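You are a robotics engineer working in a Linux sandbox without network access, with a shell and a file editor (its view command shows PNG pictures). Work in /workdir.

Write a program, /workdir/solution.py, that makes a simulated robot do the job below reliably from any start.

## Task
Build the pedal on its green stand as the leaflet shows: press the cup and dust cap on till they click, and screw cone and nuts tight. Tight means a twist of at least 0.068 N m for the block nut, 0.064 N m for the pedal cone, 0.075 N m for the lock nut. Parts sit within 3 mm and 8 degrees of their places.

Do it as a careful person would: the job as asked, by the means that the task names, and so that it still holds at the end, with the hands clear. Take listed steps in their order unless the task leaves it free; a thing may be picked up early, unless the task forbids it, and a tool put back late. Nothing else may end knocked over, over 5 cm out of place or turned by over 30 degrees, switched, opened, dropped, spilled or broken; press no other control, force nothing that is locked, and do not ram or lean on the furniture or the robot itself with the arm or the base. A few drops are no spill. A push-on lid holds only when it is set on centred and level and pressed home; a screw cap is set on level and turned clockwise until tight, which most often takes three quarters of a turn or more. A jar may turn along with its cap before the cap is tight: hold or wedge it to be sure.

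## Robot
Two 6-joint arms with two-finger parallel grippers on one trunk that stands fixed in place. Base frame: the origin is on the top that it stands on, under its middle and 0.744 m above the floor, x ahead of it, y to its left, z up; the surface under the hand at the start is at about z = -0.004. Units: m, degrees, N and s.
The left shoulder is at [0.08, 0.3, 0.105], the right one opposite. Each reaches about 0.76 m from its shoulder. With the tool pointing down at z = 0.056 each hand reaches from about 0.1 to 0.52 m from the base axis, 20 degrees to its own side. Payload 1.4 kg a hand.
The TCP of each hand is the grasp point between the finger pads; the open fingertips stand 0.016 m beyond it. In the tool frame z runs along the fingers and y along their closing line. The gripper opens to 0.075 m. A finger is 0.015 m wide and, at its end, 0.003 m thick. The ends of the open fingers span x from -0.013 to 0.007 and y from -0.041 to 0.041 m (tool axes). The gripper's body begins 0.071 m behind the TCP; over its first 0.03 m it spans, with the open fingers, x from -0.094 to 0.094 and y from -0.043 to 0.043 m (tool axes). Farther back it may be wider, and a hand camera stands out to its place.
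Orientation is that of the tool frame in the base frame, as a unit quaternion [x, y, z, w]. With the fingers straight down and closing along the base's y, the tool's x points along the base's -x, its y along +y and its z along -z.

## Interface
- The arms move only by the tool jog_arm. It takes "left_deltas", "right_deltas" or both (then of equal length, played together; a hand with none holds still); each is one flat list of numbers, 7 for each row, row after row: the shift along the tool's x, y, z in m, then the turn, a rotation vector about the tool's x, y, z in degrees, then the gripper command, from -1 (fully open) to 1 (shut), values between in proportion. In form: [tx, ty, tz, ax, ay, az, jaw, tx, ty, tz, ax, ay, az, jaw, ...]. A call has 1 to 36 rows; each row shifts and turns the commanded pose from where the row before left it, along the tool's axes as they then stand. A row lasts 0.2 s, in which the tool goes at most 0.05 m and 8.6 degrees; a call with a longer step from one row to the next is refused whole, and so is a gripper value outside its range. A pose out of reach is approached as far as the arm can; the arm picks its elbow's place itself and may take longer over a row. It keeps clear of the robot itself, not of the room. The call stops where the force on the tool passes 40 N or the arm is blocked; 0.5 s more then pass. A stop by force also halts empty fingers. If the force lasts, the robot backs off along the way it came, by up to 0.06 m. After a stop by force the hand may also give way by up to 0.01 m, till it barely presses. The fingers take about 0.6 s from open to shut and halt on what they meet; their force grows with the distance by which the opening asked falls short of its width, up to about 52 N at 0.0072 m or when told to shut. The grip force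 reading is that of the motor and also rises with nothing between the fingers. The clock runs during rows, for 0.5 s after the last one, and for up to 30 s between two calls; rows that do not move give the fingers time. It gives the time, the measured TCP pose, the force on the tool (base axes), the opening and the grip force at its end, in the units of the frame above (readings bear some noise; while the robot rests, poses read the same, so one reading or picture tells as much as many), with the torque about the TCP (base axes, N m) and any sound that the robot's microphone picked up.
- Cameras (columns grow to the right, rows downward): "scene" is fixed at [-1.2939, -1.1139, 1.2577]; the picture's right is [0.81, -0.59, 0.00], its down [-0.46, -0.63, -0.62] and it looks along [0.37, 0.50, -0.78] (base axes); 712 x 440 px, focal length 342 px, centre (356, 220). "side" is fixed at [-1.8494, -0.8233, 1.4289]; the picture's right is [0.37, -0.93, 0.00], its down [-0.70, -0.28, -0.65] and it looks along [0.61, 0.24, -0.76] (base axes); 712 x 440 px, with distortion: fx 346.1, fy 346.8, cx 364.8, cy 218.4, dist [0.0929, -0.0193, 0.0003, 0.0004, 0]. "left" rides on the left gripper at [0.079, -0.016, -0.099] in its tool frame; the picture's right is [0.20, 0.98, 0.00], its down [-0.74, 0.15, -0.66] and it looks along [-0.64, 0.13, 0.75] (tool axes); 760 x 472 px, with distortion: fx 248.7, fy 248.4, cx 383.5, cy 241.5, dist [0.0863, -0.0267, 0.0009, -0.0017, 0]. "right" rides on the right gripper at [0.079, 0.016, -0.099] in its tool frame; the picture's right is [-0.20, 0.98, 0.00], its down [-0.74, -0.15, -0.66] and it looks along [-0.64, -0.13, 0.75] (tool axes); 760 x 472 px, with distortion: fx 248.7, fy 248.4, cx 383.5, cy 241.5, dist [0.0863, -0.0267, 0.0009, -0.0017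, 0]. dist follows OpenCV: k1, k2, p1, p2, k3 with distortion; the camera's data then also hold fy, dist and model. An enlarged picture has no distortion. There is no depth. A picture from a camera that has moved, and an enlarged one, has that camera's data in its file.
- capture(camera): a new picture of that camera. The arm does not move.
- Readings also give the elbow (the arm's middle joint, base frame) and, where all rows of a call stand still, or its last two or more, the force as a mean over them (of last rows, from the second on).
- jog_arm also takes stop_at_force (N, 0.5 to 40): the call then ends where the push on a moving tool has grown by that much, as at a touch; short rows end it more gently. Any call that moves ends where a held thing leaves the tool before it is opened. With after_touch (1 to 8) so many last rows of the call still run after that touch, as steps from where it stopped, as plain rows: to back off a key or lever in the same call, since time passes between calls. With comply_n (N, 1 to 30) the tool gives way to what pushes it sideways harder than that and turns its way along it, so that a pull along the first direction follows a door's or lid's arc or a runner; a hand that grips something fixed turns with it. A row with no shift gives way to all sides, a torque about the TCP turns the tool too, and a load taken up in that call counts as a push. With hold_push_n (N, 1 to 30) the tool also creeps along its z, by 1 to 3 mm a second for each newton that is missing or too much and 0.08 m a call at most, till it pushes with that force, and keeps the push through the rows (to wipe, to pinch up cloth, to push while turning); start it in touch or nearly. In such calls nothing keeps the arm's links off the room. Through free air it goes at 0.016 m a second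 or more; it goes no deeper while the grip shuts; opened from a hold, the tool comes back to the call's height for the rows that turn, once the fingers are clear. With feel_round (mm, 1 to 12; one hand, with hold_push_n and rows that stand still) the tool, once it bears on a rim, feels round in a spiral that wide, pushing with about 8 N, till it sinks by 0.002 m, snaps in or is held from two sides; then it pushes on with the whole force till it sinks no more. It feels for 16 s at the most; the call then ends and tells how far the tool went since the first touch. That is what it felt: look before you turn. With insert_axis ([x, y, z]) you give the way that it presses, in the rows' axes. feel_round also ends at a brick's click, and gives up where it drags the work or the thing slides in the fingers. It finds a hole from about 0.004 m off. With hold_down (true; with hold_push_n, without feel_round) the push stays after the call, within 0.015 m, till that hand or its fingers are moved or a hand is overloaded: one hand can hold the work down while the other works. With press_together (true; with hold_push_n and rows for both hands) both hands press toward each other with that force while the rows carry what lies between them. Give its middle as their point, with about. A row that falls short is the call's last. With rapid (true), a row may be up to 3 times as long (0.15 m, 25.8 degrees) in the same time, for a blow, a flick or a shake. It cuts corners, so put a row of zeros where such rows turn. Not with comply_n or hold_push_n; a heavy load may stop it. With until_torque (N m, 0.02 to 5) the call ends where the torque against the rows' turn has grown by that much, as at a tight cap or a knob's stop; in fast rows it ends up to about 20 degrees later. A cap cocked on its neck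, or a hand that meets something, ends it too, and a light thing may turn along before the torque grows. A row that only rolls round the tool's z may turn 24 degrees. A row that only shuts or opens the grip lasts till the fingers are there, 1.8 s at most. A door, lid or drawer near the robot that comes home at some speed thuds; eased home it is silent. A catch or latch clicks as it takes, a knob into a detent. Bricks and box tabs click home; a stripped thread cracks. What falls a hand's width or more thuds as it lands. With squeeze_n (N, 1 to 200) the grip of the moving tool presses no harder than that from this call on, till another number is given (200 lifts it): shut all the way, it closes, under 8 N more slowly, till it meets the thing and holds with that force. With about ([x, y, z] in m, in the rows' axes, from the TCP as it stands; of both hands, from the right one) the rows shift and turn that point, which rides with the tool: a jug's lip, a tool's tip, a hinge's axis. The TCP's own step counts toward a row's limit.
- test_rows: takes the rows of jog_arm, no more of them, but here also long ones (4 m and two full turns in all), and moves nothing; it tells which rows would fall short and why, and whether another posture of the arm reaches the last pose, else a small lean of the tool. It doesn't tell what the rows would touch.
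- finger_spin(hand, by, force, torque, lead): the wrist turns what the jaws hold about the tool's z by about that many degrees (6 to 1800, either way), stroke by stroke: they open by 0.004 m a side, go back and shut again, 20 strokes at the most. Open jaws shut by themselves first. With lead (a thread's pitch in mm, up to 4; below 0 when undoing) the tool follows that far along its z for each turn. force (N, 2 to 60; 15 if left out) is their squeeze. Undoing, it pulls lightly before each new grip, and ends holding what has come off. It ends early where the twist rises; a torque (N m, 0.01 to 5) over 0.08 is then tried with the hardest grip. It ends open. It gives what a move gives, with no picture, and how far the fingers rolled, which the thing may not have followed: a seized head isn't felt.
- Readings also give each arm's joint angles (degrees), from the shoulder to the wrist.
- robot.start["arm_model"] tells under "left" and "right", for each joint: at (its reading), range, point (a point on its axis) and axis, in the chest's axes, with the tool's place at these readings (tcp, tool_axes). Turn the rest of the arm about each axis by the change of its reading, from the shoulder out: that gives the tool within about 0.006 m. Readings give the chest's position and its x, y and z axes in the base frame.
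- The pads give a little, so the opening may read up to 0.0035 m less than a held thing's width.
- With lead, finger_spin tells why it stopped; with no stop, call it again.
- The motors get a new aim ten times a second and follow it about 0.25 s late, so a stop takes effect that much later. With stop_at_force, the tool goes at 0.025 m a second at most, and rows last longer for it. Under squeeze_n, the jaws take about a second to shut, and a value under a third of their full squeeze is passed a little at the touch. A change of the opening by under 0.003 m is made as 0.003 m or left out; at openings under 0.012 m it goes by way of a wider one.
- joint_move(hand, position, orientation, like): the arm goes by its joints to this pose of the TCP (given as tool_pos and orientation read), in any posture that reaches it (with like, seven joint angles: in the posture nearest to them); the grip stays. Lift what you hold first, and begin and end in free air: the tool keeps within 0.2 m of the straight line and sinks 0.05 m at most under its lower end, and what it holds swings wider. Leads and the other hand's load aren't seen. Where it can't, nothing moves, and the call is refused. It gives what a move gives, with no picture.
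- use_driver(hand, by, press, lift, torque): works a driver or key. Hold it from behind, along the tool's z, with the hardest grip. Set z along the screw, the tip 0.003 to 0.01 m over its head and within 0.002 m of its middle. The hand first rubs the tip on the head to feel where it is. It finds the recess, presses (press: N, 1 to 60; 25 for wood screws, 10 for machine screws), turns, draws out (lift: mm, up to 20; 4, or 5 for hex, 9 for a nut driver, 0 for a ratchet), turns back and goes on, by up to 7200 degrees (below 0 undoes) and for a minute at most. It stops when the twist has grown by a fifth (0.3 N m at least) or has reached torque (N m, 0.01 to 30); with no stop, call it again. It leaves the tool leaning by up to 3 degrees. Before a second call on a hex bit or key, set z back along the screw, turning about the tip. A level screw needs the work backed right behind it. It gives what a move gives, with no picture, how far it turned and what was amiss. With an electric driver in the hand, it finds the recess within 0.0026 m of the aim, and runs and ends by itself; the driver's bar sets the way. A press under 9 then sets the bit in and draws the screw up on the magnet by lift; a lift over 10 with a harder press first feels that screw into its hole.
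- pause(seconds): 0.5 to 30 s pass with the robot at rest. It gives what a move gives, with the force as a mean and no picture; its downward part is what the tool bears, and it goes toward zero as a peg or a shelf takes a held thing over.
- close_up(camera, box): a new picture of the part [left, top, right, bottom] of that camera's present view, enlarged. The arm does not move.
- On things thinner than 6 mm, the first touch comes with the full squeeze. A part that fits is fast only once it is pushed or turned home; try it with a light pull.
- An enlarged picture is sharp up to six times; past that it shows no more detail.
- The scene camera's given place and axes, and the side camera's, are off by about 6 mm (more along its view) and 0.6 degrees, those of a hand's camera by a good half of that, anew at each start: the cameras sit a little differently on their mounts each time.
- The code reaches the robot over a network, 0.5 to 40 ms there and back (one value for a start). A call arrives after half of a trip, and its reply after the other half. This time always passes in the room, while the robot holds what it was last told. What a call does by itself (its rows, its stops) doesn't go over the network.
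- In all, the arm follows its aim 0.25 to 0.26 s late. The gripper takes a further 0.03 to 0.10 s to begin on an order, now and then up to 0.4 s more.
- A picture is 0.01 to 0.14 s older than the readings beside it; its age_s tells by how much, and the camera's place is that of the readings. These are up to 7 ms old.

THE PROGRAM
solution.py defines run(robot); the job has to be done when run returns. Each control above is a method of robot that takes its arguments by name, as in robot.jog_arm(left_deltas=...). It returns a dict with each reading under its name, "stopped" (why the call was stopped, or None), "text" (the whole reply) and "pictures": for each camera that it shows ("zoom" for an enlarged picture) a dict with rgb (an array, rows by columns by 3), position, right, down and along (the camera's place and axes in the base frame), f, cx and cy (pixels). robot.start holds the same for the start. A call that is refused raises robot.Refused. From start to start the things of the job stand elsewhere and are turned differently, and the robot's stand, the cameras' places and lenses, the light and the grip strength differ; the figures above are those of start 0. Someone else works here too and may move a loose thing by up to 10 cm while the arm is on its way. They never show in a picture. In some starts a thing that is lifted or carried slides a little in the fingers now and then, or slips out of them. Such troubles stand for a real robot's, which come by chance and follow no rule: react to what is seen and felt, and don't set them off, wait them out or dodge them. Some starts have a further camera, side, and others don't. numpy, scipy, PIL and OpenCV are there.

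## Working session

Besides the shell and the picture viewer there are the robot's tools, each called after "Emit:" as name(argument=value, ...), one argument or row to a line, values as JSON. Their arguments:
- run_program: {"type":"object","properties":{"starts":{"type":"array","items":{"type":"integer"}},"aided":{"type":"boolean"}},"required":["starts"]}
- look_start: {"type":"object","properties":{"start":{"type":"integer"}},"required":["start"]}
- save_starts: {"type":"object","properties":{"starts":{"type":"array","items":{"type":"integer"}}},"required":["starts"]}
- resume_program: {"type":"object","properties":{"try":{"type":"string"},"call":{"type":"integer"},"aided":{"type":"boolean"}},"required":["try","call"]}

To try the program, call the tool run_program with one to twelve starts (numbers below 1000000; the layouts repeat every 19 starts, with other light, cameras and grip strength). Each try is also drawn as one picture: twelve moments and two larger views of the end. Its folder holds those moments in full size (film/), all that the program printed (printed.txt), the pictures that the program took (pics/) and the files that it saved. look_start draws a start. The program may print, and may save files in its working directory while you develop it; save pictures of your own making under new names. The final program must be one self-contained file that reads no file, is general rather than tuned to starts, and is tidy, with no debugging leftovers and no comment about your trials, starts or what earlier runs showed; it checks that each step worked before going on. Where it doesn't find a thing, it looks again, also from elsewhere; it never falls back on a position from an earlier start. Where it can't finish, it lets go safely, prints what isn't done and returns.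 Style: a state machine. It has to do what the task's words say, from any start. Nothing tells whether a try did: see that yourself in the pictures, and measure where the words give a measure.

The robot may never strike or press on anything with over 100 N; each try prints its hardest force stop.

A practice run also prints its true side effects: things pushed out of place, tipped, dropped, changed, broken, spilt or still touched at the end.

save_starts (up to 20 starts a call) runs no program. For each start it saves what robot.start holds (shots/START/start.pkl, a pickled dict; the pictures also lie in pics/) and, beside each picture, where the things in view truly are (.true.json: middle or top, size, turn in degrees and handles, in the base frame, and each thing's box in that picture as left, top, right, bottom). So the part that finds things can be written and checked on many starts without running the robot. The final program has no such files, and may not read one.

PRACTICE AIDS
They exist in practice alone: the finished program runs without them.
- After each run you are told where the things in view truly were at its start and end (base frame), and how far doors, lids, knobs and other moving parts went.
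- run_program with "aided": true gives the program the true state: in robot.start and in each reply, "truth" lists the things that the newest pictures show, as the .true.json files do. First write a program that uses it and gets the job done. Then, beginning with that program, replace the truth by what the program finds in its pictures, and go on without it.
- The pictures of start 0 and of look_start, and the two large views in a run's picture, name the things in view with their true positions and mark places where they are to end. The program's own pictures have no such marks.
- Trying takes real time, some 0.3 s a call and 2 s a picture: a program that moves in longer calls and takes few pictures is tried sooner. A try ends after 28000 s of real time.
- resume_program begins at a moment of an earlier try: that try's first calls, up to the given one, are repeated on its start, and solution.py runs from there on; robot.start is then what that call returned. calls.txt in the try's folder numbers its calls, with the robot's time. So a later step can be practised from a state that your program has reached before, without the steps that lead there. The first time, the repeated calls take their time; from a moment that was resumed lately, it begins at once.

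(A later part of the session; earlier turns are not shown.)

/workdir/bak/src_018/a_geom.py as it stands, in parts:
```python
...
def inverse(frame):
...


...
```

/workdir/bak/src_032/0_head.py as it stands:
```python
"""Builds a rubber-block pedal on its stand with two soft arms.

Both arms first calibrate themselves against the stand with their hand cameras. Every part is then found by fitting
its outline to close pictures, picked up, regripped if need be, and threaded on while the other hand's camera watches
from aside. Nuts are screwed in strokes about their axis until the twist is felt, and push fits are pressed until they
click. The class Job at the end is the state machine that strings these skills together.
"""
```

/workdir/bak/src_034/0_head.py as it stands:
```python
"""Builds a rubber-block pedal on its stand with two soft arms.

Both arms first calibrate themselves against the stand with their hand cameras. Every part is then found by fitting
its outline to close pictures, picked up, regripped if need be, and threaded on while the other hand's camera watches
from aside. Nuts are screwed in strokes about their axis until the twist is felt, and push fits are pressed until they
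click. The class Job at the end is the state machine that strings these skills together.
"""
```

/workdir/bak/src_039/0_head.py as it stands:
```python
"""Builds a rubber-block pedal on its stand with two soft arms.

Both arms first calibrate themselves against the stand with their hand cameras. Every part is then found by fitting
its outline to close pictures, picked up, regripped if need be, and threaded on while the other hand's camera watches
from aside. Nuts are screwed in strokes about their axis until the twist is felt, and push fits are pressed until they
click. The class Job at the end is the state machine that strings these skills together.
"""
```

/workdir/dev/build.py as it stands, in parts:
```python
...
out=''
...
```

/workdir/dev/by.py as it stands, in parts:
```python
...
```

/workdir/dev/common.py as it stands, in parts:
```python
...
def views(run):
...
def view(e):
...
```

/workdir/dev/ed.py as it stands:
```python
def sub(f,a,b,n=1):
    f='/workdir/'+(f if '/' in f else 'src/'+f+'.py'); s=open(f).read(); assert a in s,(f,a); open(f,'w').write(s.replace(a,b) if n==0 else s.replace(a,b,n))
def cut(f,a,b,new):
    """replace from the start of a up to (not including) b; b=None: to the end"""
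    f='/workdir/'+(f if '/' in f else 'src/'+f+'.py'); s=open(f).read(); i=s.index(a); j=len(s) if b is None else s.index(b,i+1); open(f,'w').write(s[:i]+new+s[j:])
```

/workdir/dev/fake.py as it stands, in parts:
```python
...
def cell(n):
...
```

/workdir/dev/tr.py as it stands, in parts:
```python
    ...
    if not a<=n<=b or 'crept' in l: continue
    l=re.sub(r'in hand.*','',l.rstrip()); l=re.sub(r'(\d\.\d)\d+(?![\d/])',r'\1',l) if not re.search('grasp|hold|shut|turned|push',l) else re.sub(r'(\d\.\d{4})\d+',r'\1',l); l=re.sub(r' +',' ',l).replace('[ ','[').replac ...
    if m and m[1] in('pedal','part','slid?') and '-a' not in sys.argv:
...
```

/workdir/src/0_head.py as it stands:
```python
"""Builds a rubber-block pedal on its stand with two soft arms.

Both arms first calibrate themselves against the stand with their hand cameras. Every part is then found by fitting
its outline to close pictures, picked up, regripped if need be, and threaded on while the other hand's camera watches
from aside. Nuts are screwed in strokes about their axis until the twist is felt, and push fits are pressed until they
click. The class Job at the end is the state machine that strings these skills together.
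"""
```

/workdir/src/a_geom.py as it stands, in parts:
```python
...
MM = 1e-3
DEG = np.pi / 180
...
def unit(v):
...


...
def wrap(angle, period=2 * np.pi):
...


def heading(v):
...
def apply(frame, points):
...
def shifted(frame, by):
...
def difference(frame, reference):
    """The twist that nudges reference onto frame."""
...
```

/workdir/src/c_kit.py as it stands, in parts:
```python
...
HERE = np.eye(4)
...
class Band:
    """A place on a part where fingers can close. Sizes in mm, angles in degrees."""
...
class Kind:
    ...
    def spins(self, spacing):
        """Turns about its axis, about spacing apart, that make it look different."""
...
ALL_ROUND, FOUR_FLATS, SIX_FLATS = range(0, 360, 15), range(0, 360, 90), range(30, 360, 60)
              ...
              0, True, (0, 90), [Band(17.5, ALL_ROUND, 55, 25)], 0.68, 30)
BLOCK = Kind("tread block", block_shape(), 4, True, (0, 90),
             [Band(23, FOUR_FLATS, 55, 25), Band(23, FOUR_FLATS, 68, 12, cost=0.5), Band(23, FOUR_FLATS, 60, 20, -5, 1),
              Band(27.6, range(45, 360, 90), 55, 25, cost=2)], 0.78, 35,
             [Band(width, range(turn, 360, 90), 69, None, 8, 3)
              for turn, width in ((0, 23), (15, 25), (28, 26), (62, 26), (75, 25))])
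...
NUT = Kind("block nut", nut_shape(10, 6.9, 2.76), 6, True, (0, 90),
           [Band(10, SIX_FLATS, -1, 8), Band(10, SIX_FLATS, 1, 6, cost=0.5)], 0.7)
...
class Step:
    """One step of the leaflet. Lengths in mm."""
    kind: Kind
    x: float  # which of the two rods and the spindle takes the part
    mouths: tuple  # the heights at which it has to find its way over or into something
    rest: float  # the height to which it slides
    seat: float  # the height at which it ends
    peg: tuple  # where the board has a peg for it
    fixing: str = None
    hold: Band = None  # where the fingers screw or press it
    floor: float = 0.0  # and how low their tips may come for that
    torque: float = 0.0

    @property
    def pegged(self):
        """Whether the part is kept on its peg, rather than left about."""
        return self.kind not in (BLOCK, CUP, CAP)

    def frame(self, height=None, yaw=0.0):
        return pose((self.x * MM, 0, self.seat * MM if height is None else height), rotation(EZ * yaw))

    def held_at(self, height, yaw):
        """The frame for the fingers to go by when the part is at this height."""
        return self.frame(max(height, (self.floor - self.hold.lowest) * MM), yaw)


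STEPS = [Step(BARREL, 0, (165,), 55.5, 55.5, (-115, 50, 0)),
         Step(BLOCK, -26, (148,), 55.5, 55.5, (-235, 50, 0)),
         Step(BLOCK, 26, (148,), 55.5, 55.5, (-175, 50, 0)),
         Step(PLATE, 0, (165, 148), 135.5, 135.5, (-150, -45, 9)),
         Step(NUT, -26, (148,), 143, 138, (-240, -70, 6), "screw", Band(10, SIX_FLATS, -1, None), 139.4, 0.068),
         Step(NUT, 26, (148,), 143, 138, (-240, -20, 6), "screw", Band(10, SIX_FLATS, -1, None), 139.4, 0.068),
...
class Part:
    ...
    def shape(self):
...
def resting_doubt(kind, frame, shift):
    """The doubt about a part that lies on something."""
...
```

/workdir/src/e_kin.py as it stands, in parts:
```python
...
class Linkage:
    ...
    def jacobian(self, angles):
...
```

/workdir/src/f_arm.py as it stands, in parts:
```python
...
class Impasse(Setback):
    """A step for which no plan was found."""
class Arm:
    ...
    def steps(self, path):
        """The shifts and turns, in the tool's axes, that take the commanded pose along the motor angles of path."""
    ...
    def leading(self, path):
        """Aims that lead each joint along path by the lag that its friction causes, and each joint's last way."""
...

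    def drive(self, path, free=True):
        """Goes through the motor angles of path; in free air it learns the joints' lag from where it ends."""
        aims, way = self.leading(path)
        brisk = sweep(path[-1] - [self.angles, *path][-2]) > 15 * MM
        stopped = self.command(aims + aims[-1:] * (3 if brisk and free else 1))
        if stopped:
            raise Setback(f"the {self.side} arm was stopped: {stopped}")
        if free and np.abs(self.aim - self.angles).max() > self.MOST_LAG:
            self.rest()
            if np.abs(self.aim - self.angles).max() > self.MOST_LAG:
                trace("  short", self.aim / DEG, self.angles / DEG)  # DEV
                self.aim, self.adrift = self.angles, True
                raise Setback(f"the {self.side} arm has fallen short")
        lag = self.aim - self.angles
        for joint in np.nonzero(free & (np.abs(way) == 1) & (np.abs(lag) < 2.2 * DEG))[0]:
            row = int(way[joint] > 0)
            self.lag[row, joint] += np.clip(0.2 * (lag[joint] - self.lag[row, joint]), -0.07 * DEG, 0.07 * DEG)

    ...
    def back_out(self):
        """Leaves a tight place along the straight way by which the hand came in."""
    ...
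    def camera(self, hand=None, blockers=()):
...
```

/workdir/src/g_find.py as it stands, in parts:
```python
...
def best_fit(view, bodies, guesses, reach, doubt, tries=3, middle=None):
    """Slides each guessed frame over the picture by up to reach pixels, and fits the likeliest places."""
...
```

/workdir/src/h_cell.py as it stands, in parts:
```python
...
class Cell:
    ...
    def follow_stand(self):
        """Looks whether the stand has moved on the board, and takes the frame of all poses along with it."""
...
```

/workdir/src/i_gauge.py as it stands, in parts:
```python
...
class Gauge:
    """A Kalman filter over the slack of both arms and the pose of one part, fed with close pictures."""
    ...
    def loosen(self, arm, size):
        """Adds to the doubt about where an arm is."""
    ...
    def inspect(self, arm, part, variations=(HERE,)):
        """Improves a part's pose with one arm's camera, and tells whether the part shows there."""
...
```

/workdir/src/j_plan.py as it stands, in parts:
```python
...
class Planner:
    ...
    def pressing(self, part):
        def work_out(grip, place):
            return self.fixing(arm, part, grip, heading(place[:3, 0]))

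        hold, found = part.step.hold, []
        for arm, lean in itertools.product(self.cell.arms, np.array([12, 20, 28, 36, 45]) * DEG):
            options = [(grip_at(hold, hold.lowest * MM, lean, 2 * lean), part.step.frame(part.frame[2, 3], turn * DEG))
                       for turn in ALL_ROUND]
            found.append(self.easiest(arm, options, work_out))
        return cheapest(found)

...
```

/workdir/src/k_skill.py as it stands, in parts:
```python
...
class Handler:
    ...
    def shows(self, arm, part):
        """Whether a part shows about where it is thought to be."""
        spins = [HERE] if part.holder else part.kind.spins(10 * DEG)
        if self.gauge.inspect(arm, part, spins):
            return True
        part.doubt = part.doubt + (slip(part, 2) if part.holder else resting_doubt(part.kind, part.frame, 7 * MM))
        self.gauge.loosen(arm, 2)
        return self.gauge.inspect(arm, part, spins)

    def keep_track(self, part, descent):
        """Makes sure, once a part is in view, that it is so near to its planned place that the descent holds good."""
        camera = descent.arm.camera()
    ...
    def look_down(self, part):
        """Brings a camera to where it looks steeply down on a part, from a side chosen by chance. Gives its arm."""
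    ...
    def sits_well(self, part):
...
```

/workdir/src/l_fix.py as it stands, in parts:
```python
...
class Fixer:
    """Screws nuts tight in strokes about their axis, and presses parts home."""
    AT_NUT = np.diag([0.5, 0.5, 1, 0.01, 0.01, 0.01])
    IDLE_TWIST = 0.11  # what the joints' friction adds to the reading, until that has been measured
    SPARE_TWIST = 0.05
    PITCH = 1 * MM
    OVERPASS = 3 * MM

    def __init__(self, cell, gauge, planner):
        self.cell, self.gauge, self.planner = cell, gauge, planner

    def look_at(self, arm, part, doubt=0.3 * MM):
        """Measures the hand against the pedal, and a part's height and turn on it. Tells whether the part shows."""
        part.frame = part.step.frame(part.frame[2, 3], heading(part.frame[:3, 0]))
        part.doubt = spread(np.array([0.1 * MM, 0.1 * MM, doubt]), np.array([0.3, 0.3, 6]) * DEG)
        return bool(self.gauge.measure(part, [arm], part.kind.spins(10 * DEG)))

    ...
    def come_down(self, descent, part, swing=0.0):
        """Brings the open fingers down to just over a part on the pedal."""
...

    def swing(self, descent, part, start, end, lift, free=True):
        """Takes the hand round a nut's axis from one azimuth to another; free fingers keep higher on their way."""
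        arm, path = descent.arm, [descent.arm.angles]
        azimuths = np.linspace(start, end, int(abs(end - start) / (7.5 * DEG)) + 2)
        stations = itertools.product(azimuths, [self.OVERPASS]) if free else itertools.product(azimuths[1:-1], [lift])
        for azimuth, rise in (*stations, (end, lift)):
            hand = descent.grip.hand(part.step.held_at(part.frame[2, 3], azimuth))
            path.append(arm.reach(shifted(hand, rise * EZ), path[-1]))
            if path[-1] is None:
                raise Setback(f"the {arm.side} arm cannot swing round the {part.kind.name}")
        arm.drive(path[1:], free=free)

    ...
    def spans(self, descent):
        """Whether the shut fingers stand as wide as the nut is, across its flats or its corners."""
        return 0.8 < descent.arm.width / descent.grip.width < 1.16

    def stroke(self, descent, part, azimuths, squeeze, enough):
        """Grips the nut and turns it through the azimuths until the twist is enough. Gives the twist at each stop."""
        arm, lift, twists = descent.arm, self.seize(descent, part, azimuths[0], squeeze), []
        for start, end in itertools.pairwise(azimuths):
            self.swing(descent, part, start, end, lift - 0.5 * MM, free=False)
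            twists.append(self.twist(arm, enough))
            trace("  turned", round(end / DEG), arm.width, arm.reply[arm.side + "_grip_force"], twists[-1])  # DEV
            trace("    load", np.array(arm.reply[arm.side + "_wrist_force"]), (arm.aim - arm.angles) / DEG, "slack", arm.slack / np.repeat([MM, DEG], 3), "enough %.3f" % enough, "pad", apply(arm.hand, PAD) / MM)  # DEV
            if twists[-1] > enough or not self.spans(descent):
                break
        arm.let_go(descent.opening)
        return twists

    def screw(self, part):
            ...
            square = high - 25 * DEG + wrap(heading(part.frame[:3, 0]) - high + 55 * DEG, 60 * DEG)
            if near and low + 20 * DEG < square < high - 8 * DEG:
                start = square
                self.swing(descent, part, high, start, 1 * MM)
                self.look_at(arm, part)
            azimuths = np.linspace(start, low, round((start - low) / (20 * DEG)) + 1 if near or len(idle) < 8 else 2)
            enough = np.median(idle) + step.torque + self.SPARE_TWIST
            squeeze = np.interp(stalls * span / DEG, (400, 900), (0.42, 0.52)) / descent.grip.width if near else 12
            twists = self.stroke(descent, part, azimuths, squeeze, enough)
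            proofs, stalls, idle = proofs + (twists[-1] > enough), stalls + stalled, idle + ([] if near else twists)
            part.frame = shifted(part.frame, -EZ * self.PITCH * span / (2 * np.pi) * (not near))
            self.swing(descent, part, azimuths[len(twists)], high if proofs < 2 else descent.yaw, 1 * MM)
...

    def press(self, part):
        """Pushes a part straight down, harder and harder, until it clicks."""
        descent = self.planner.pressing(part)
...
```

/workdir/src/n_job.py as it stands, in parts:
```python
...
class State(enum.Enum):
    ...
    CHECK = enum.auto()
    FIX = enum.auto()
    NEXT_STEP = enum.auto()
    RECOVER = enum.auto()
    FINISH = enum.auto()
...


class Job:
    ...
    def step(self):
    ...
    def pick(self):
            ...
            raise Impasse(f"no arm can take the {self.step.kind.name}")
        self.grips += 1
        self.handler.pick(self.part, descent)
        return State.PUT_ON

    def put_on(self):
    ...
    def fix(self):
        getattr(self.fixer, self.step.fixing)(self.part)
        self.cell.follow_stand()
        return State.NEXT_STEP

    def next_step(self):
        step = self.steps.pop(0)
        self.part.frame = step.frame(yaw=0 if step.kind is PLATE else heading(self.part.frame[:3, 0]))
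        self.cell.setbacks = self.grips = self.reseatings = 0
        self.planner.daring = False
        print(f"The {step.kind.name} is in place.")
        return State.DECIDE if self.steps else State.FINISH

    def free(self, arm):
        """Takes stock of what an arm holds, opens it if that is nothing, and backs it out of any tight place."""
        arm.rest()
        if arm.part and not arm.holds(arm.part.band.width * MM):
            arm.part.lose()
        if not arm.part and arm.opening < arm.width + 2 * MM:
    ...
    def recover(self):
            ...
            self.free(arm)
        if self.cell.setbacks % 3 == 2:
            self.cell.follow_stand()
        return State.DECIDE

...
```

View /workdir/pics/m.png

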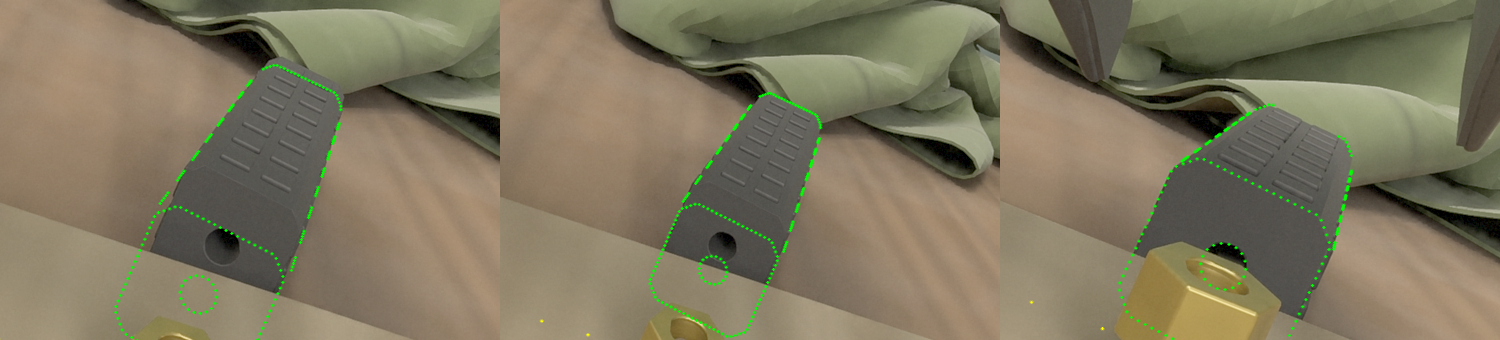

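```bash
cd /workdir/dev && export PYTHONPATH=.:$PYTHONPATH && grep -n "def spins" -A6 ../src/c_kit.py; cat > t236.py <<'E'
from common import *
V={e['n']:e for e in views('041_start236')}
ims=[]
for n in (125,126,142,143,144,145):
    e=V[n]
    F=[F for name,F,held in e['parts'] if name=='tread block' and F is not None and F[2,3]<.04][0]
    v=view(e); way=unit(apply(F,BLOCK.shape.middle)-v.eye); fits=[]
    for d in (-12,0,12,24):
        fit=best_fit(v,[(BLOCK.shape,HERE)],[shifted(F,d*MM*way)@s for s in BLOCK.spins(10*DEG)],100,lambda f:resting_doubt(BLOCK,f,7*MM)+4*Gauge.SLACK)
        print(n,d,round(fit.score,2),fit.count,difference(fit.frame,F)/np.repeat([MM,DEG],3)); fits.append(fit)
    fit=best_fit(v,[(BLOCK.shape,HERE)],[shifted(F,d*MM*way)@s for s in BLOCK.spins(10*DEG) for d in (-12,0,12)],100,lambda f:resting_doubt(BLOCK,f,7*MM)+4*Gauge.SLACK)
    print('  all',round(fit.score,2),difference(fit.frame,F)/np.repeat([MM,DEG],3))
E
python3 t236.py
```

```text
151:    def spins(self, spacing):
152-        """Turns about its axis, about spacing apart, that make it look different."""
153-        count = round(2 * np.pi / self.folds / spacing) if self.folds else 1
154-        return [pose(axes=rotation(EZ * 2 * np.pi * (k - count // 2) / max(count * self.folds, 1)))
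155-                for k in range(count)]
156-
157-    def attitudes(self, tilt, spacing):
125 -12 0.24 215 [8.89 6.72 9.94 3.25 0.48 0.68]
125 0 0.26 216 [-8.9   7.1   0.94  2.8  -0.33  0.69]
125 12 0.25 224 [-5.55  6.43 -8.31 20.13  1.07 -0.3 ]
125 24 0.27 215 [-11.91   8.71 -19.75   1.69   0.74   0.28]
  all 0.27 [-7.46  7.61 -9.73  2.94  0.25  0.71]
126 -12 0.29 214 [-1.74  7.11 11.2   0.91 -0.17  0.24]
126 0 0.31 216 [-7.39  7.74  0.93  0.62  0.25  0.15]
126 12 0.29 210 [ -9.28   8.49 -11.08   6.48  -0.89   0.01]
126 24 0.3 210 [-16.99   8.94 -21.24   6.19  -1.51   0.1 ]
  all 0.29 [-10.31   8.51 -10.18   6.71  -0.62  -0.08]
142 -12 0.39 208 [ 2.88 -1.48  0.86  1.45  3.27 -0.14]
142 0 0.42 208 [ 0.68 -0.53  1.72  1.13  2.15  0.25]
142 12 0.65 208 [-11.39   3.03   3.68  -0.14   0.43   0.33]
142 24 0.64 208 [-11.53   3.07   3.62  -0.18   0.46   0.33]
  all 0.65 [-11.39   3.03   3.68  -0.14   0.43   0.33]
143 -12 0.4 208 [ 2.5  -1.26  0.54  1.31  3.5   0.07]
143 0 0.49 208 [-6.88  2.02  0.9   1.43  3.05  0.59]
143 12 0.6 208 [-8.11  2.29  4.81 -0.22 -1.73  0.57]
143 24 0.63 208 [-11.62   3.13   3.62   0.61   0.19   0.3 ]
  all 0.6 [-8.11  2.29  4.81 -0.22 -1.73  0.57]
144 -12 0.44 208 [ 9.75 -1.2   0.36 -0.72 -0.43 -0.19]
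144 0 0.51 193 [ 0.84  1.39  1.22 -1.67 -1.41 -0.2 ]
144 12 0.39 192 [-2.51  2.24  0.45 19.24 -6.52 -1.37]
144 24 0.43 192 [-25.95   8.52   2.19 -37.11   9.27   1.44]
  all 0.51 [ 0.84  1.39  1.22 -1.67 -1.41 -0.2 ]
145 -12 0.48 193 [ 2.3   1.34  1.32 -0.16 -1.88  0.04]
145 0 0.49 193 [ 0.92  1.46  1.08 -1.7  -1.32 -0.15]
145 12 0.49 193 [-0.32  1.63  0.85 -4.6  -0.25 -0.06]
145 24 0.4 192 [-15.19   5.37   0.72 -40.11  11.29   1.71]
  all 0.49 [ 0.92  1.46  1.08 -1.7  -1.32 -0.15]
```

```bash
cd /workdir/dev && export PYTHONPATH=.:$PYTHONPATH && grep -n "^class Band" -A12 ../src/c_kit.py; grep -n "^def around\|^def grip_at" -A9 ../src/j_plan.py;  grep -n "def yaw" -A3 ../src/j_plan.py; grep -n "pressing" ../src/*.py *.py | cut -c1-120
```

```text
110:class Band:
111-    """A place on a part where fingers can close. Sizes in mm, angles in degrees."""
112-    width: float
113-    turns: Sequence  # the turns about the part's axis at which they can
114-    lowest: float  # how far down the fingertips reach when they come from above
115-    highest: float  # and how far up when they come from below
116-    x: float = 0.0
117-    cost: float = 0.0  # how much less sure the hold is
118-
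119-
120-@dataclass(frozen=True, eq=False)
121-class Kind:
122-    """A kind of part. Its frame lies in the middle of its underside as it is built in."""
56:def grip_at(band, edge, lean, cost=0.0):
57-    """The grip whose fingertips reach to the height edge of a part, and lean by that angle from its axis."""
58-    axes = hand_axes(0, lean)
59-    reach = (TIP_CORNERS - PAD) @ axes[2]
60-    height = edge - (reach.min() if abs(lean) <= np.pi / 2 else reach.max())
61-    return Grip(inverse(pose((band.x * MM, 0, height) - axes @ PAD, axes)), band, cost)
62-
63-
64-def grips(bands, leans):
65-    for band, lean in itertools.product(bands, leans):
--
76:def around(grip):
77-    """The opening at which the fingers pass around a part's corners."""
78-    return 1.1 * grip.width + 6.5 * MM
79-
80-
81-def turned_over(kind):
82-    return pose(2 * kind.shape.middle[2] * EZ, rotation(EX * np.pi))
83-
84-
85-def skewed(part, place, skew):
38:    def yaw(self):
39-        return heading(self.place[:3, 0])
40-
41-    @property
../src/j_plan.py:309:    # screwing and pressing
../src/j_plan.py:321:    def pressing(self, part):
../src/l_fix.py:4:# ---------------------------------------------------------------- screwing and pressing
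../src/l_fix.py:133:        descent = self.planner.pressing(part)
../src/l_fix.py:137:        trace("  pressing", arm.side, "lean", np.arccos(-descent.grip.frame[2, 2]) / DEG, descent.ya
plans.py:22:        if s.fixing=='press': d=P.pressing(p); txt+=' P:'+('NONE' if d is None else '%s%d'%(d.arm.side[0],le
```

```bash
cd /workdir/dev && export PYTHONPATH=.:$PYTHONPATH && python3 - <<'E'
from ed import *
# A
sub('n_job','''        self.grips += 1
        self.handler.pick(self.part, descent)
''','''        self.handler.pick(self.part, descent)
        self.grips += 1
''')
# B
sub('k_skill','''        """Whether a part shows about where it is thought to be."""''','''        """Whether a part shows about where it is thought to be; a loose one may also lie nearer or farther."""''')
sub('k_skill','''        self.gauge.loosen(arm, 2)
        return self.gauge.inspect(arm, part, spins)
''','''        self.gauge.loosen(arm, 2)
        nearer = 0.15 * part.kind.height * unit(apply(inverse(part.place), arm.camera().eye) - part.shape.middle)
        shares = (0,) if part.holder or part.step else (0, -1, 1)
        return self.gauge.inspect(arm, part, [shifted(spin, share * nearer) for share in shares for spin in spins])
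''')
# C
sub('f_arm','''    def drive(self, path, free=True):
        """Goes through the motor angles of path; in free air it learns the joints' lag from where it ends."""
        aims, way = self.leading(path)
''','''    def drive(self, path, free=True, push=0.0):
        """Goes through the motor angles of path, bearing down with push; in free air it learns the joints' lag."""
        aims, way = self.leading(path)
        aims = [aim - push * self.real.jacobian(aim)[1][2] / self.STIFFNESS for aim in aims]
''')
sub('l_fix','''    OVERPASS = 3 * MM
''','''    OVERPASS = 3 * MM
    STEADYING = 9.0  # the push that keeps the stand from turning along with a nut
''')
sub('l_fix','start, end, lift, free=True):','start, end, lift, free=True, push=0.0):')
sub('l_fix','arm.drive(path[1:], free=free)','arm.drive(path[1:], free, push)')
sub('l_fix','azimuths, squeeze, enough):','azimuths, squeeze, enough=np.inf, push=0.0):')
sub('l_fix','lift - 0.5 * MM, free=False)','lift - 0.5 * MM, free=False, push=push)')
sub('l_fix','''            twists = self.stroke(descent, part, azimuths, squeeze, enough)
''','''            steadied = near and (stalls * span > 150 * DEG or self.cell.setbacks > 0)
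            twists = self.stroke(descent, part, azimuths, squeeze, enough, self.STEADYING if steadied else 0.0)
''')
# D
sub('c_kit','Step(BLOCK, -26, (148,), 55.5, 55.5, (-235, 50, 0))','Step(BLOCK, -26, (148,), 55.5, 55.5, (-235, 50, 0), hold=Band(23, FOUR_FLATS, 71, None))')
sub('c_kit','Step(BLOCK, 26, (148,), 55.5, 55.5, (-175, 50, 0))','Step(BLOCK, 26, (148,), 55.5, 55.5, (-175, 50, 0), hold=Band(23, FOUR_FLATS, 71, None))')
sub('c_kit','# where the fingers screw or press it','# where the fingers screw, press or straighten it')
sub('j_plan','''    def pressing(self, part):
''','''    def holding(self, part):
        """The best descent for a grip on a part that is on the pedal."""
''')
sub('j_plan','''                       for turn in ALL_ROUND]
            found''','''                       for turn in hold.turns]
            found''')
sub('l_fix','self.planner.pressing(part)','self.planner.holding(part)')
sub('l_fix','''    def press(self, part):
''','''    def straighten(self, block):
        """Turns a tread block on its rod until it is square to the pedal."""
        descent = self.planner.holding(block)
        if descent is None:
            raise Impasse("no arm can turn the tread block")
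        self.come_down(descent, block)
        askew = descent.yaw + wrap(heading(block.frame[:3, 0]), np.pi / 2)
        self.swing(descent, block, descent.yaw, askew, 1 * MM)
        self.stroke(descent, block, (askew, descent.yaw), block.kind.squeeze)
        descent.arm.back_out()

    def press(self, part):
''')
sub('n_job','''    FIX = enum.auto()
''','''    FIX = enum.auto()
    STRAIGHTEN = enum.auto()
''')
sub('n_job','''        self.cell.follow_stand()
        return State.NEXT_STEP
''','''        self.cell.follow_stand()
        return State.STRAIGHTEN if self.step.kind is NUT else State.NEXT_STEP

    def straighten(self):
        """Makes sure that the fingers have not brushed the tread block under a nut askew."""
        block = next(part for part in self.cell.parts if part.kind is BLOCK and part.step.x == self.step.x)
        seen = any(self.fixer.look_at(self.handler.look_down(self.part), block) for _ in range(3))
        if not seen or self.handler.sits_well(block):
            return State.NEXT_STEP
        self.reseatings += 1
        if self.reseatings > 4:
            print("Not done: a tread block is not square to the pedal.")
            return State.NEXT_STEP
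        self.fixer.straighten(block)
        return State.STRAIGHTEN
''')
sub('n_job','''        if self.cell.setbacks % 3 == 2:
''','''        if self.cell.setbacks % 3 == 2 or self.part and self.part.step is self.step and self.step.fixing:
''')
E
sed -i 's/P.pressing/P.holding/' plans.py; sed -n '/def seize/,/def spans/p' ../src/l_fix.py; grep -n "def jacobian" -A8 ../src/e_kin.py; ls ../runs/041_start242/ck* ../runs/041_start245/ck* ../runs/041_start236/ck*
```

```text
    def seize(self, descent, part, azimuth, squeeze):
        """Closes the fingers on a nut, higher up if they meet the wider thing under it. Gives how much higher."""
        arm = descent.arm
        for lift in np.array([0, 1, 2]) * MM:
            hand = shifted(descent.grip.hand(part.step.held_at(part.frame[2, 3], azimuth)), lift * EZ)
            arm.settle(hand, apply(hand, PAD), self.AT_NUT, 0.9 * MM, 3)
            arm.set_opening(0, squeeze_n=squeeze)
            trace("  shut", round(azimuth / DEG), arm.width, arm.reply[arm.side + "_grip_force"], "LIFTED" if lift else "")  # DEV
            if self.spans(descent):
                return lift
            if arm.width < descent.grip.width:
                break
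            arm.let_go(descent.opening)
            arm.glide(shifted(hand, 1.5 * MM * EZ))
            self.look_at(arm, part)
        raise Setback(f"the fingers are not on the {part.kind.name}")

    def spans(self, descent):
43:    def jacobian(self, angles):
44-        tool, points, turns = self.chain(angles)
45-        axes = np.einsum("ijk,ik->ij", turns[:6], self.axes)
46-        return tool, np.vstack([np.cross(axes, tool[:3, 3] - points).T, axes.T])
47-
48-    def solve(self, goal, seed):
49-        """Joint angles near seed for a tool pose, whatever the joints' limits; None if the arm is too short."""
50-        angles = np.array(seed, float)
51-        for _ in range(25):
../runs/041_start236/ck103.pkl
../runs/041_start236/ck1096.pkl
../runs/041_start236/ck1176.pkl
../runs/041_start236/ck1185.pkl
../runs/041_start236/ck275.pkl
../runs/041_start236/ck284.pkl
../runs/041_start236/ck297.pkl
../runs/041_start236/ck404.pkl
../runs/041_start236/ck415.pkl
../runs/041_start236/ck435.pkl
../runs/041_start236/ck587.pkl
../runs/041_start236/ck640.pkl
../runs/041_start236/ck644.pkl
../runs/041_start236/ck801.pkl
../runs/041_start236/ck811.pkl
../runs/041_start236/ck829.pkl
../runs/041_start236/ck839.pkl
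../runs/041_start236/ck855.pkl
../runs/041_start236/ck985.pkl
../runs/041_start242/ck101.pkl
../runs/041_start242/ck206.pkl
../runs/041_start242/ck290.pkl
../runs/041_start242/ck294.pkl
../runs/041_start242/ck474.pkl
../runs/041_start242/ck518.pkl
../runs/041_start242/ck708.pkl
../runs/041_start242/ck996.pkl
../runs/041_start245/ck102.pkl
../runs/041_start245/ck1106.pkl
../runs/041_start245/ck1170.pkl
../runs/041_start245/ck237.pkl
../runs/041_start245/ck322.pkl
../runs/041_start245/ck389.pkl
../runs/041_start245/ck479.pkl
../runs/041_start245/ck707.pkl
```

```bash
cd /workdir/dev && export PYTHONPATH=.:$PYTHONPATH && python3 - <<'E'
from ed import *
sub('l_fix','''        """Closes the fingers on a nut, higher up if they meet the wider thing under it. Gives how much higher."""
        arm = descent.arm
        for lift in np.array([0, 1, 2]) * MM:
''','''        """Closes the fingers on a part, higher up if they meet the wider thing under it. Gives how much higher."""
        arm, lift = descent.arm, 0.0
        for _ in range(3):
''')
sub('l_fix','''            if arm.width < descent.grip.width:
                break
''','''            if arm.width > descent.grip.width:
                lift += 1 * MM
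''')
sub('l_fix','as wide as the nut is,','as wide as the part is,')
sub('l_fix','"""Grips the nut and turns','"""Grips a part and turns')
sub('l_fix',"round a nut's axis","round a part's axis")
E
cat > tw1.py <<'E'
def tweak(job,robot):
    job.steps.insert(0,STEPS[4]); job.part=next(p for p in job.cell.parts if p.step is STEPS[4]); job.first=State.STRAIGHTEN
    del job.steps[1:]
E
cd .. && python3 dev/build.py rec tw1 runs/041_start242/ck996.pkl
```

```text
(no output)
```

Emit:
resume_program(
  try="041_start242",
  call=996,
  aided=true,
)

```text
start 242: the program ran to its end; ended at 1528 s after 48 calls; force stops 0; side effects: none; picture: runs/042_start242/film.png
truly, at the start (base frame, m): chrome barrel middle [0.479, 0.146, 0.045], turned -143.0 degrees; tread block middle [0.269, 0.153, 0.045], turned 163.0 degrees; tread block middle [0.633, 0.121, 0.006], turned 30.0 degrees; end plate middle [0.45, 0.243, 0.015], turned -143.0 degrees; block nut middle [0.537, 0.277, 0.015], turned -143.0 degrees; block nut middle [0.507, 0.317, 0.015], turned -143.0 degrees; pedal stand middle [0.357, 0.117, 0.088], turned -143.0 degrees; rubber-block footpedal board middle [0.357, 0.117, 0.006], turned -143.0 degrees; leaflet middle [0.519, -0.096, 0.126], turned -141.0 degrees; green work shorts middle [0.785, 0.406, 0.027], its own corners (two of the hem, then the upper outer ends) [[0.828, 0.425, -0.005], [0.743, 0.523, -0.006], [0.66, 0.46, -0.001], [0.729, 0.326, -0.005]], the middle of its top edge [0.724, 0.454, -0.005], 18% lying open; saddle top middle [0.361, 0.12, -0.207], turned -143.0 degrees; sprung saddle board middle [0.345, 0.133, -0.281], turned -143.0 degrees
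truly, at the end (base frame, m): chrome barrel middle [0.356, 0.115, 0.101], turned -144.0 degrees; tread block middle [0.377, 0.13, 0.101], turned 128.0 degrees; tread block middle [0.334, 0.101, 0.101], turned 123.0 degrees; end plate middle [0.356, 0.116, 0.142], turned -147.0 degrees; block nut middle [0.537, 0.277, 0.015], turned -143.0 degrees; block nut middle [0.378, 0.13, 0.147], turned -1.0 degrees; pedal cup middle [0.344, -0.019, 0.012], turned 22.0 degrees; pedal stand middle [0.356, 0.116, 0.088], turned -146.0 degrees; rubber-block footpedal board middle [0.357, 0.117, 0.006], turned -143.0 degrees; leaflet middle [0.519, -0.096, 0.126], turned -141.0 degrees
The block nut is in place.
The pedal is built.
```

```bash
cd /workdir; sed -e 's/lean \[.*yaw/yaw/; s/in hand.*//; s/  */ /g' runs/042_start242/log.txt | cut -c1-200; python3 dev/by.py '042*'
```

```text
[996 0s 0w 2c p0] == STRAIGHTEN block nut
 pedal 0 left 0.65/580 [-0.4 -1.1 -0.3]
 part 0 left 0.89/129 [ 0.5 -0.4 -3.1]
 at [-25.8 -0.04 55.47] yaw 15.0 
 pedal 1 right 0.63/394 [-0.7 -1.8 0.8]
 part 1 right 0.81/60 [-1.6 0.6 -1.1]
 at [-26. 0.05 55.41] yaw 14.6 
 pedal 2 right 0.62/392 [0.3 2.6 0.5]
 part 2 right 0.82/66 [-1.3 0.6 -0.9]
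 at [-26. 0.03 55.39] yaw 14.6 
 pedal 3 right 0.59/397 [ 1.5 -2.1 0.4]
 part 3 right 0.79/57 [0.5 0.2 0.2]
 at [-25.99 0.03 55.16] yaw 13.0 
 shut 193 0.0227 31.9 
 turned 180 0.0218 34.0 0.12
 load [-3.2 -6.5 -0.2] [ 0.45 0.51 -0.87 0.58 0.56 0.69] slack [ 0.4 1.19 -0.47 -0.23 0.08 -0.13] enough inf pad [-27.01 2.02 133.22]
[1029 1501s 43w 6c p4] == STRAIGHTEN block nut
 pedal 4 left 0.45/497 [3.5 0.5 0.9]
 part 4 left 0.90/116 [-0.7 1.9 -2. ]
 at [-25.85 0.29 55.48] yaw 2.1 
[1034 1513s 51w 8c p5] == NEXT_STEP block nut
[1034 1513s 51w 8c p5] == FINISH 
[1044 1528s 58w 8c p5] END
042_start242 S-143@1000 A+15@1000 B-1@1000 S-146@1034 A+4@1034
```

```bash
cd /workdir; python3 dev/build.py; wc -l solution.py; awk 'length>120' solution.py | head; grep -n "DEV\|checkpoint\|pickle\|open(" solution.py | head; ls bak; diff -r src bak/src_039 | head -300
```

```text
2915 solution.py
solution_036.py
solution_039.py
src_010
src_018
src_019
src_021a
src_024
src_027
src_028b
src_029
src_032
src_034
src_039
diff -r src/c_kit.py bak/src_039/c_kit.py
209c209
<     hold: Band = None  # where the fingers screw, press or straighten it
---
>     hold: Band = None  # where the fingers screw or press it
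227,228c227,228
<          Step(BLOCK, -26, (148,), 55.5, 55.5, (-235, 50, 0), hold=Band(23, FOUR_FLATS, 71, None)),
<          Step(BLOCK, 26, (148,), 55.5, 55.5, (-175, 50, 0), hold=Band(23, FOUR_FLATS, 71, None)),
---
>          Step(BLOCK, -26, (148,), 55.5, 55.5, (-235, 50, 0)),
>          Step(BLOCK, 26, (148,), 55.5, 55.5, (-175, 50, 0)),
diff -r src/f_arm.py bak/src_039/f_arm.py
158,159c158,159
<     def drive(self, path, free=True, push=0.0):
<         """Goes through the motor angles of path, bearing down with push; in free air it learns the joints' lag."""
---
>     def drive(self, path, free=True):
>         """Goes through the motor angles of path; in free air it learns the joints' lag from where it ends."""
161d160
<         aims = [aim - push * self.real.jacobian(aim)[1][2] / self.STIFFNESS for aim in aims]
diff -r src/j_plan.py bak/src_039/j_plan.py
321,322c321
<     def holding(self, part):
<         """The best descent for a grip on a part that is on the pedal."""
---
>     def pressing(self, part):
329c328
<                        for turn in hold.turns]
---
>                        for turn in ALL_ROUND]
diff -r src/k_skill.py bak/src_039/k_skill.py
17c17
<         """Whether a part shows about where it is thought to be; a loose one may also lie nearer or farther."""
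---
>         """Whether a part shows about where it is thought to be."""
23,25c23
<         nearer = 0.15 * part.kind.height * unit(apply(inverse(part.place), arm.camera().eye) - part.shape.middle)
<         shares = (0,) if part.holder or part.step else (0, -1, 1)
<         return self.gauge.inspect(arm, part, [shifted(spin, share * nearer) for share in shares for spin in spins])
---
>         return self.gauge.inspect(arm, part, spins)
diff -r src/l_fix.py bak/src_039/l_fix.py
13d12
<     STEADYING = 9.0  # the push that keeps the stand from turning along with a nut
45,46c44,45
<     def swing(self, descent, part, start, end, lift, free=True, push=0.0):
<         """Takes the hand round a part's axis from one azimuth to another; free fingers keep higher on their way."""
---
>     def swing(self, descent, part, start, end, lift, free=True):
>         """Takes the hand round a nut's axis from one azimuth to another; free fingers keep higher on their way."""
55c54
<         arm.drive(path[1:], free, push)
---
>         arm.drive(path[1:], free=free)
66,68c65,67
<         """Closes the fingers on a part, higher up if they meet the wider thing under it. Gives how much higher."""
<         arm, lift = descent.arm, 0.0
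<         for _ in range(3):
---
>         """Closes the fingers on a nut, higher up if they meet the wider thing under it. Gives how much higher."""
>         arm = descent.arm
>         for lift in np.array([0, 1, 2]) * MM:
75,76c74,75
<             if arm.width > descent.grip.width:
<                 lift += 1 * MM
---
>             if arm.width < descent.grip.width:
>                 break
83c82
<         """Whether the shut fingers stand as wide as the part is, across its flats or its corners."""
---
>         """Whether the shut fingers stand as wide as the nut is, across its flats or its corners."""
86,87c85,86
<     def stroke(self, descent, part, azimuths, squeeze, enough=np.inf, push=0.0):
<         """Grips a part and turns it through the azimuths until the twist is enough. Gives the twist at each stop."""
---
>     def stroke(self, descent, part, azimuths, squeeze, enough):
>         """Grips the nut and turns it through the azimuths until the twist is enough. Gives the twist at each stop."""
90c89
<             self.swing(descent, part, start, end, lift - 0.5 * MM, free=False, push=push)
---
>             self.swing(descent, part, start, end, lift - 0.5 * MM, free=False)
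93d91
<             trace("    load", np.array(arm.reply[arm.side + "_wrist_force"]), (arm.aim - arm.angles) / DEG, "slack", arm.slack / np.repeat([MM, DEG], 3), "enough %.3f" % enough, "pad", apply(arm.hand, PAD) / MM)  # DEV
124,125c122
<             steadied = near and (stalls * span > 150 * DEG or self.cell.setbacks > 0)
<             twists = self.stroke(descent, part, azimuths, squeeze, enough, self.STEADYING if steadied else 0.0)
---
>             twists = self.stroke(descent, part, azimuths, squeeze, enough)
133,143d129
<     def straighten(self, block):
<         """Turns a tread block on its rod until it is square to the pedal."""
<         descent = self.planner.holding(block)
<         if descent is None:
<             raise Impasse("no arm can turn the tread block")
<         self.come_down(descent, block)
<         askew = descent.yaw + wrap(heading(block.frame[:3, 0]), np.pi / 2)
<         self.swing(descent, block, descent.yaw, askew, 1 * MM)
<         self.stroke(descent, block, (askew, descent.yaw), block.kind.squeeze)
<         descent.arm.back_out()
< 
146c132
<         descent = self.planner.holding(part)
---
>         descent = self.planner.pressing(part)
diff -r src/n_job.py bak/src_039/n_job.py
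15d14
<     STRAIGHTEN = enum.auto()
103d101
<         self.handler.pick(self.part, descent)
104a103
>         self.handler.pick(self.part, descent)
149,162c148
<         return State.STRAIGHTEN if self.step.kind is NUT else State.NEXT_STEP
< 
<     def straighten(self):
<         """Makes sure that the fingers have not brushed the tread block under a nut askew."""
<         block = next(part for part in self.cell.parts if part.kind is BLOCK and part.step.x == self.step.x)
<         seen = any(self.fixer.look_at(self.handler.look_down(self.part), block) for _ in range(3))
<         if not seen or self.handler.sits_well(block):
<             return State.NEXT_STEP
<         self.reseatings += 1
<         if self.reseatings > 4:
<             print("Not done: a tread block is not square to the pedal.")
<             return State.NEXT_STEP
<         self.fixer.straighten(block)
<         return State.STRAIGHTEN
---
>         return State.NEXT_STEP
186c172
<         if self.cell.setbacks % 3 == 2 or self.part and self.part.step is self.step and self.step.fixing:
---
>         if self.cell.setbacks % 3 == 2:
```

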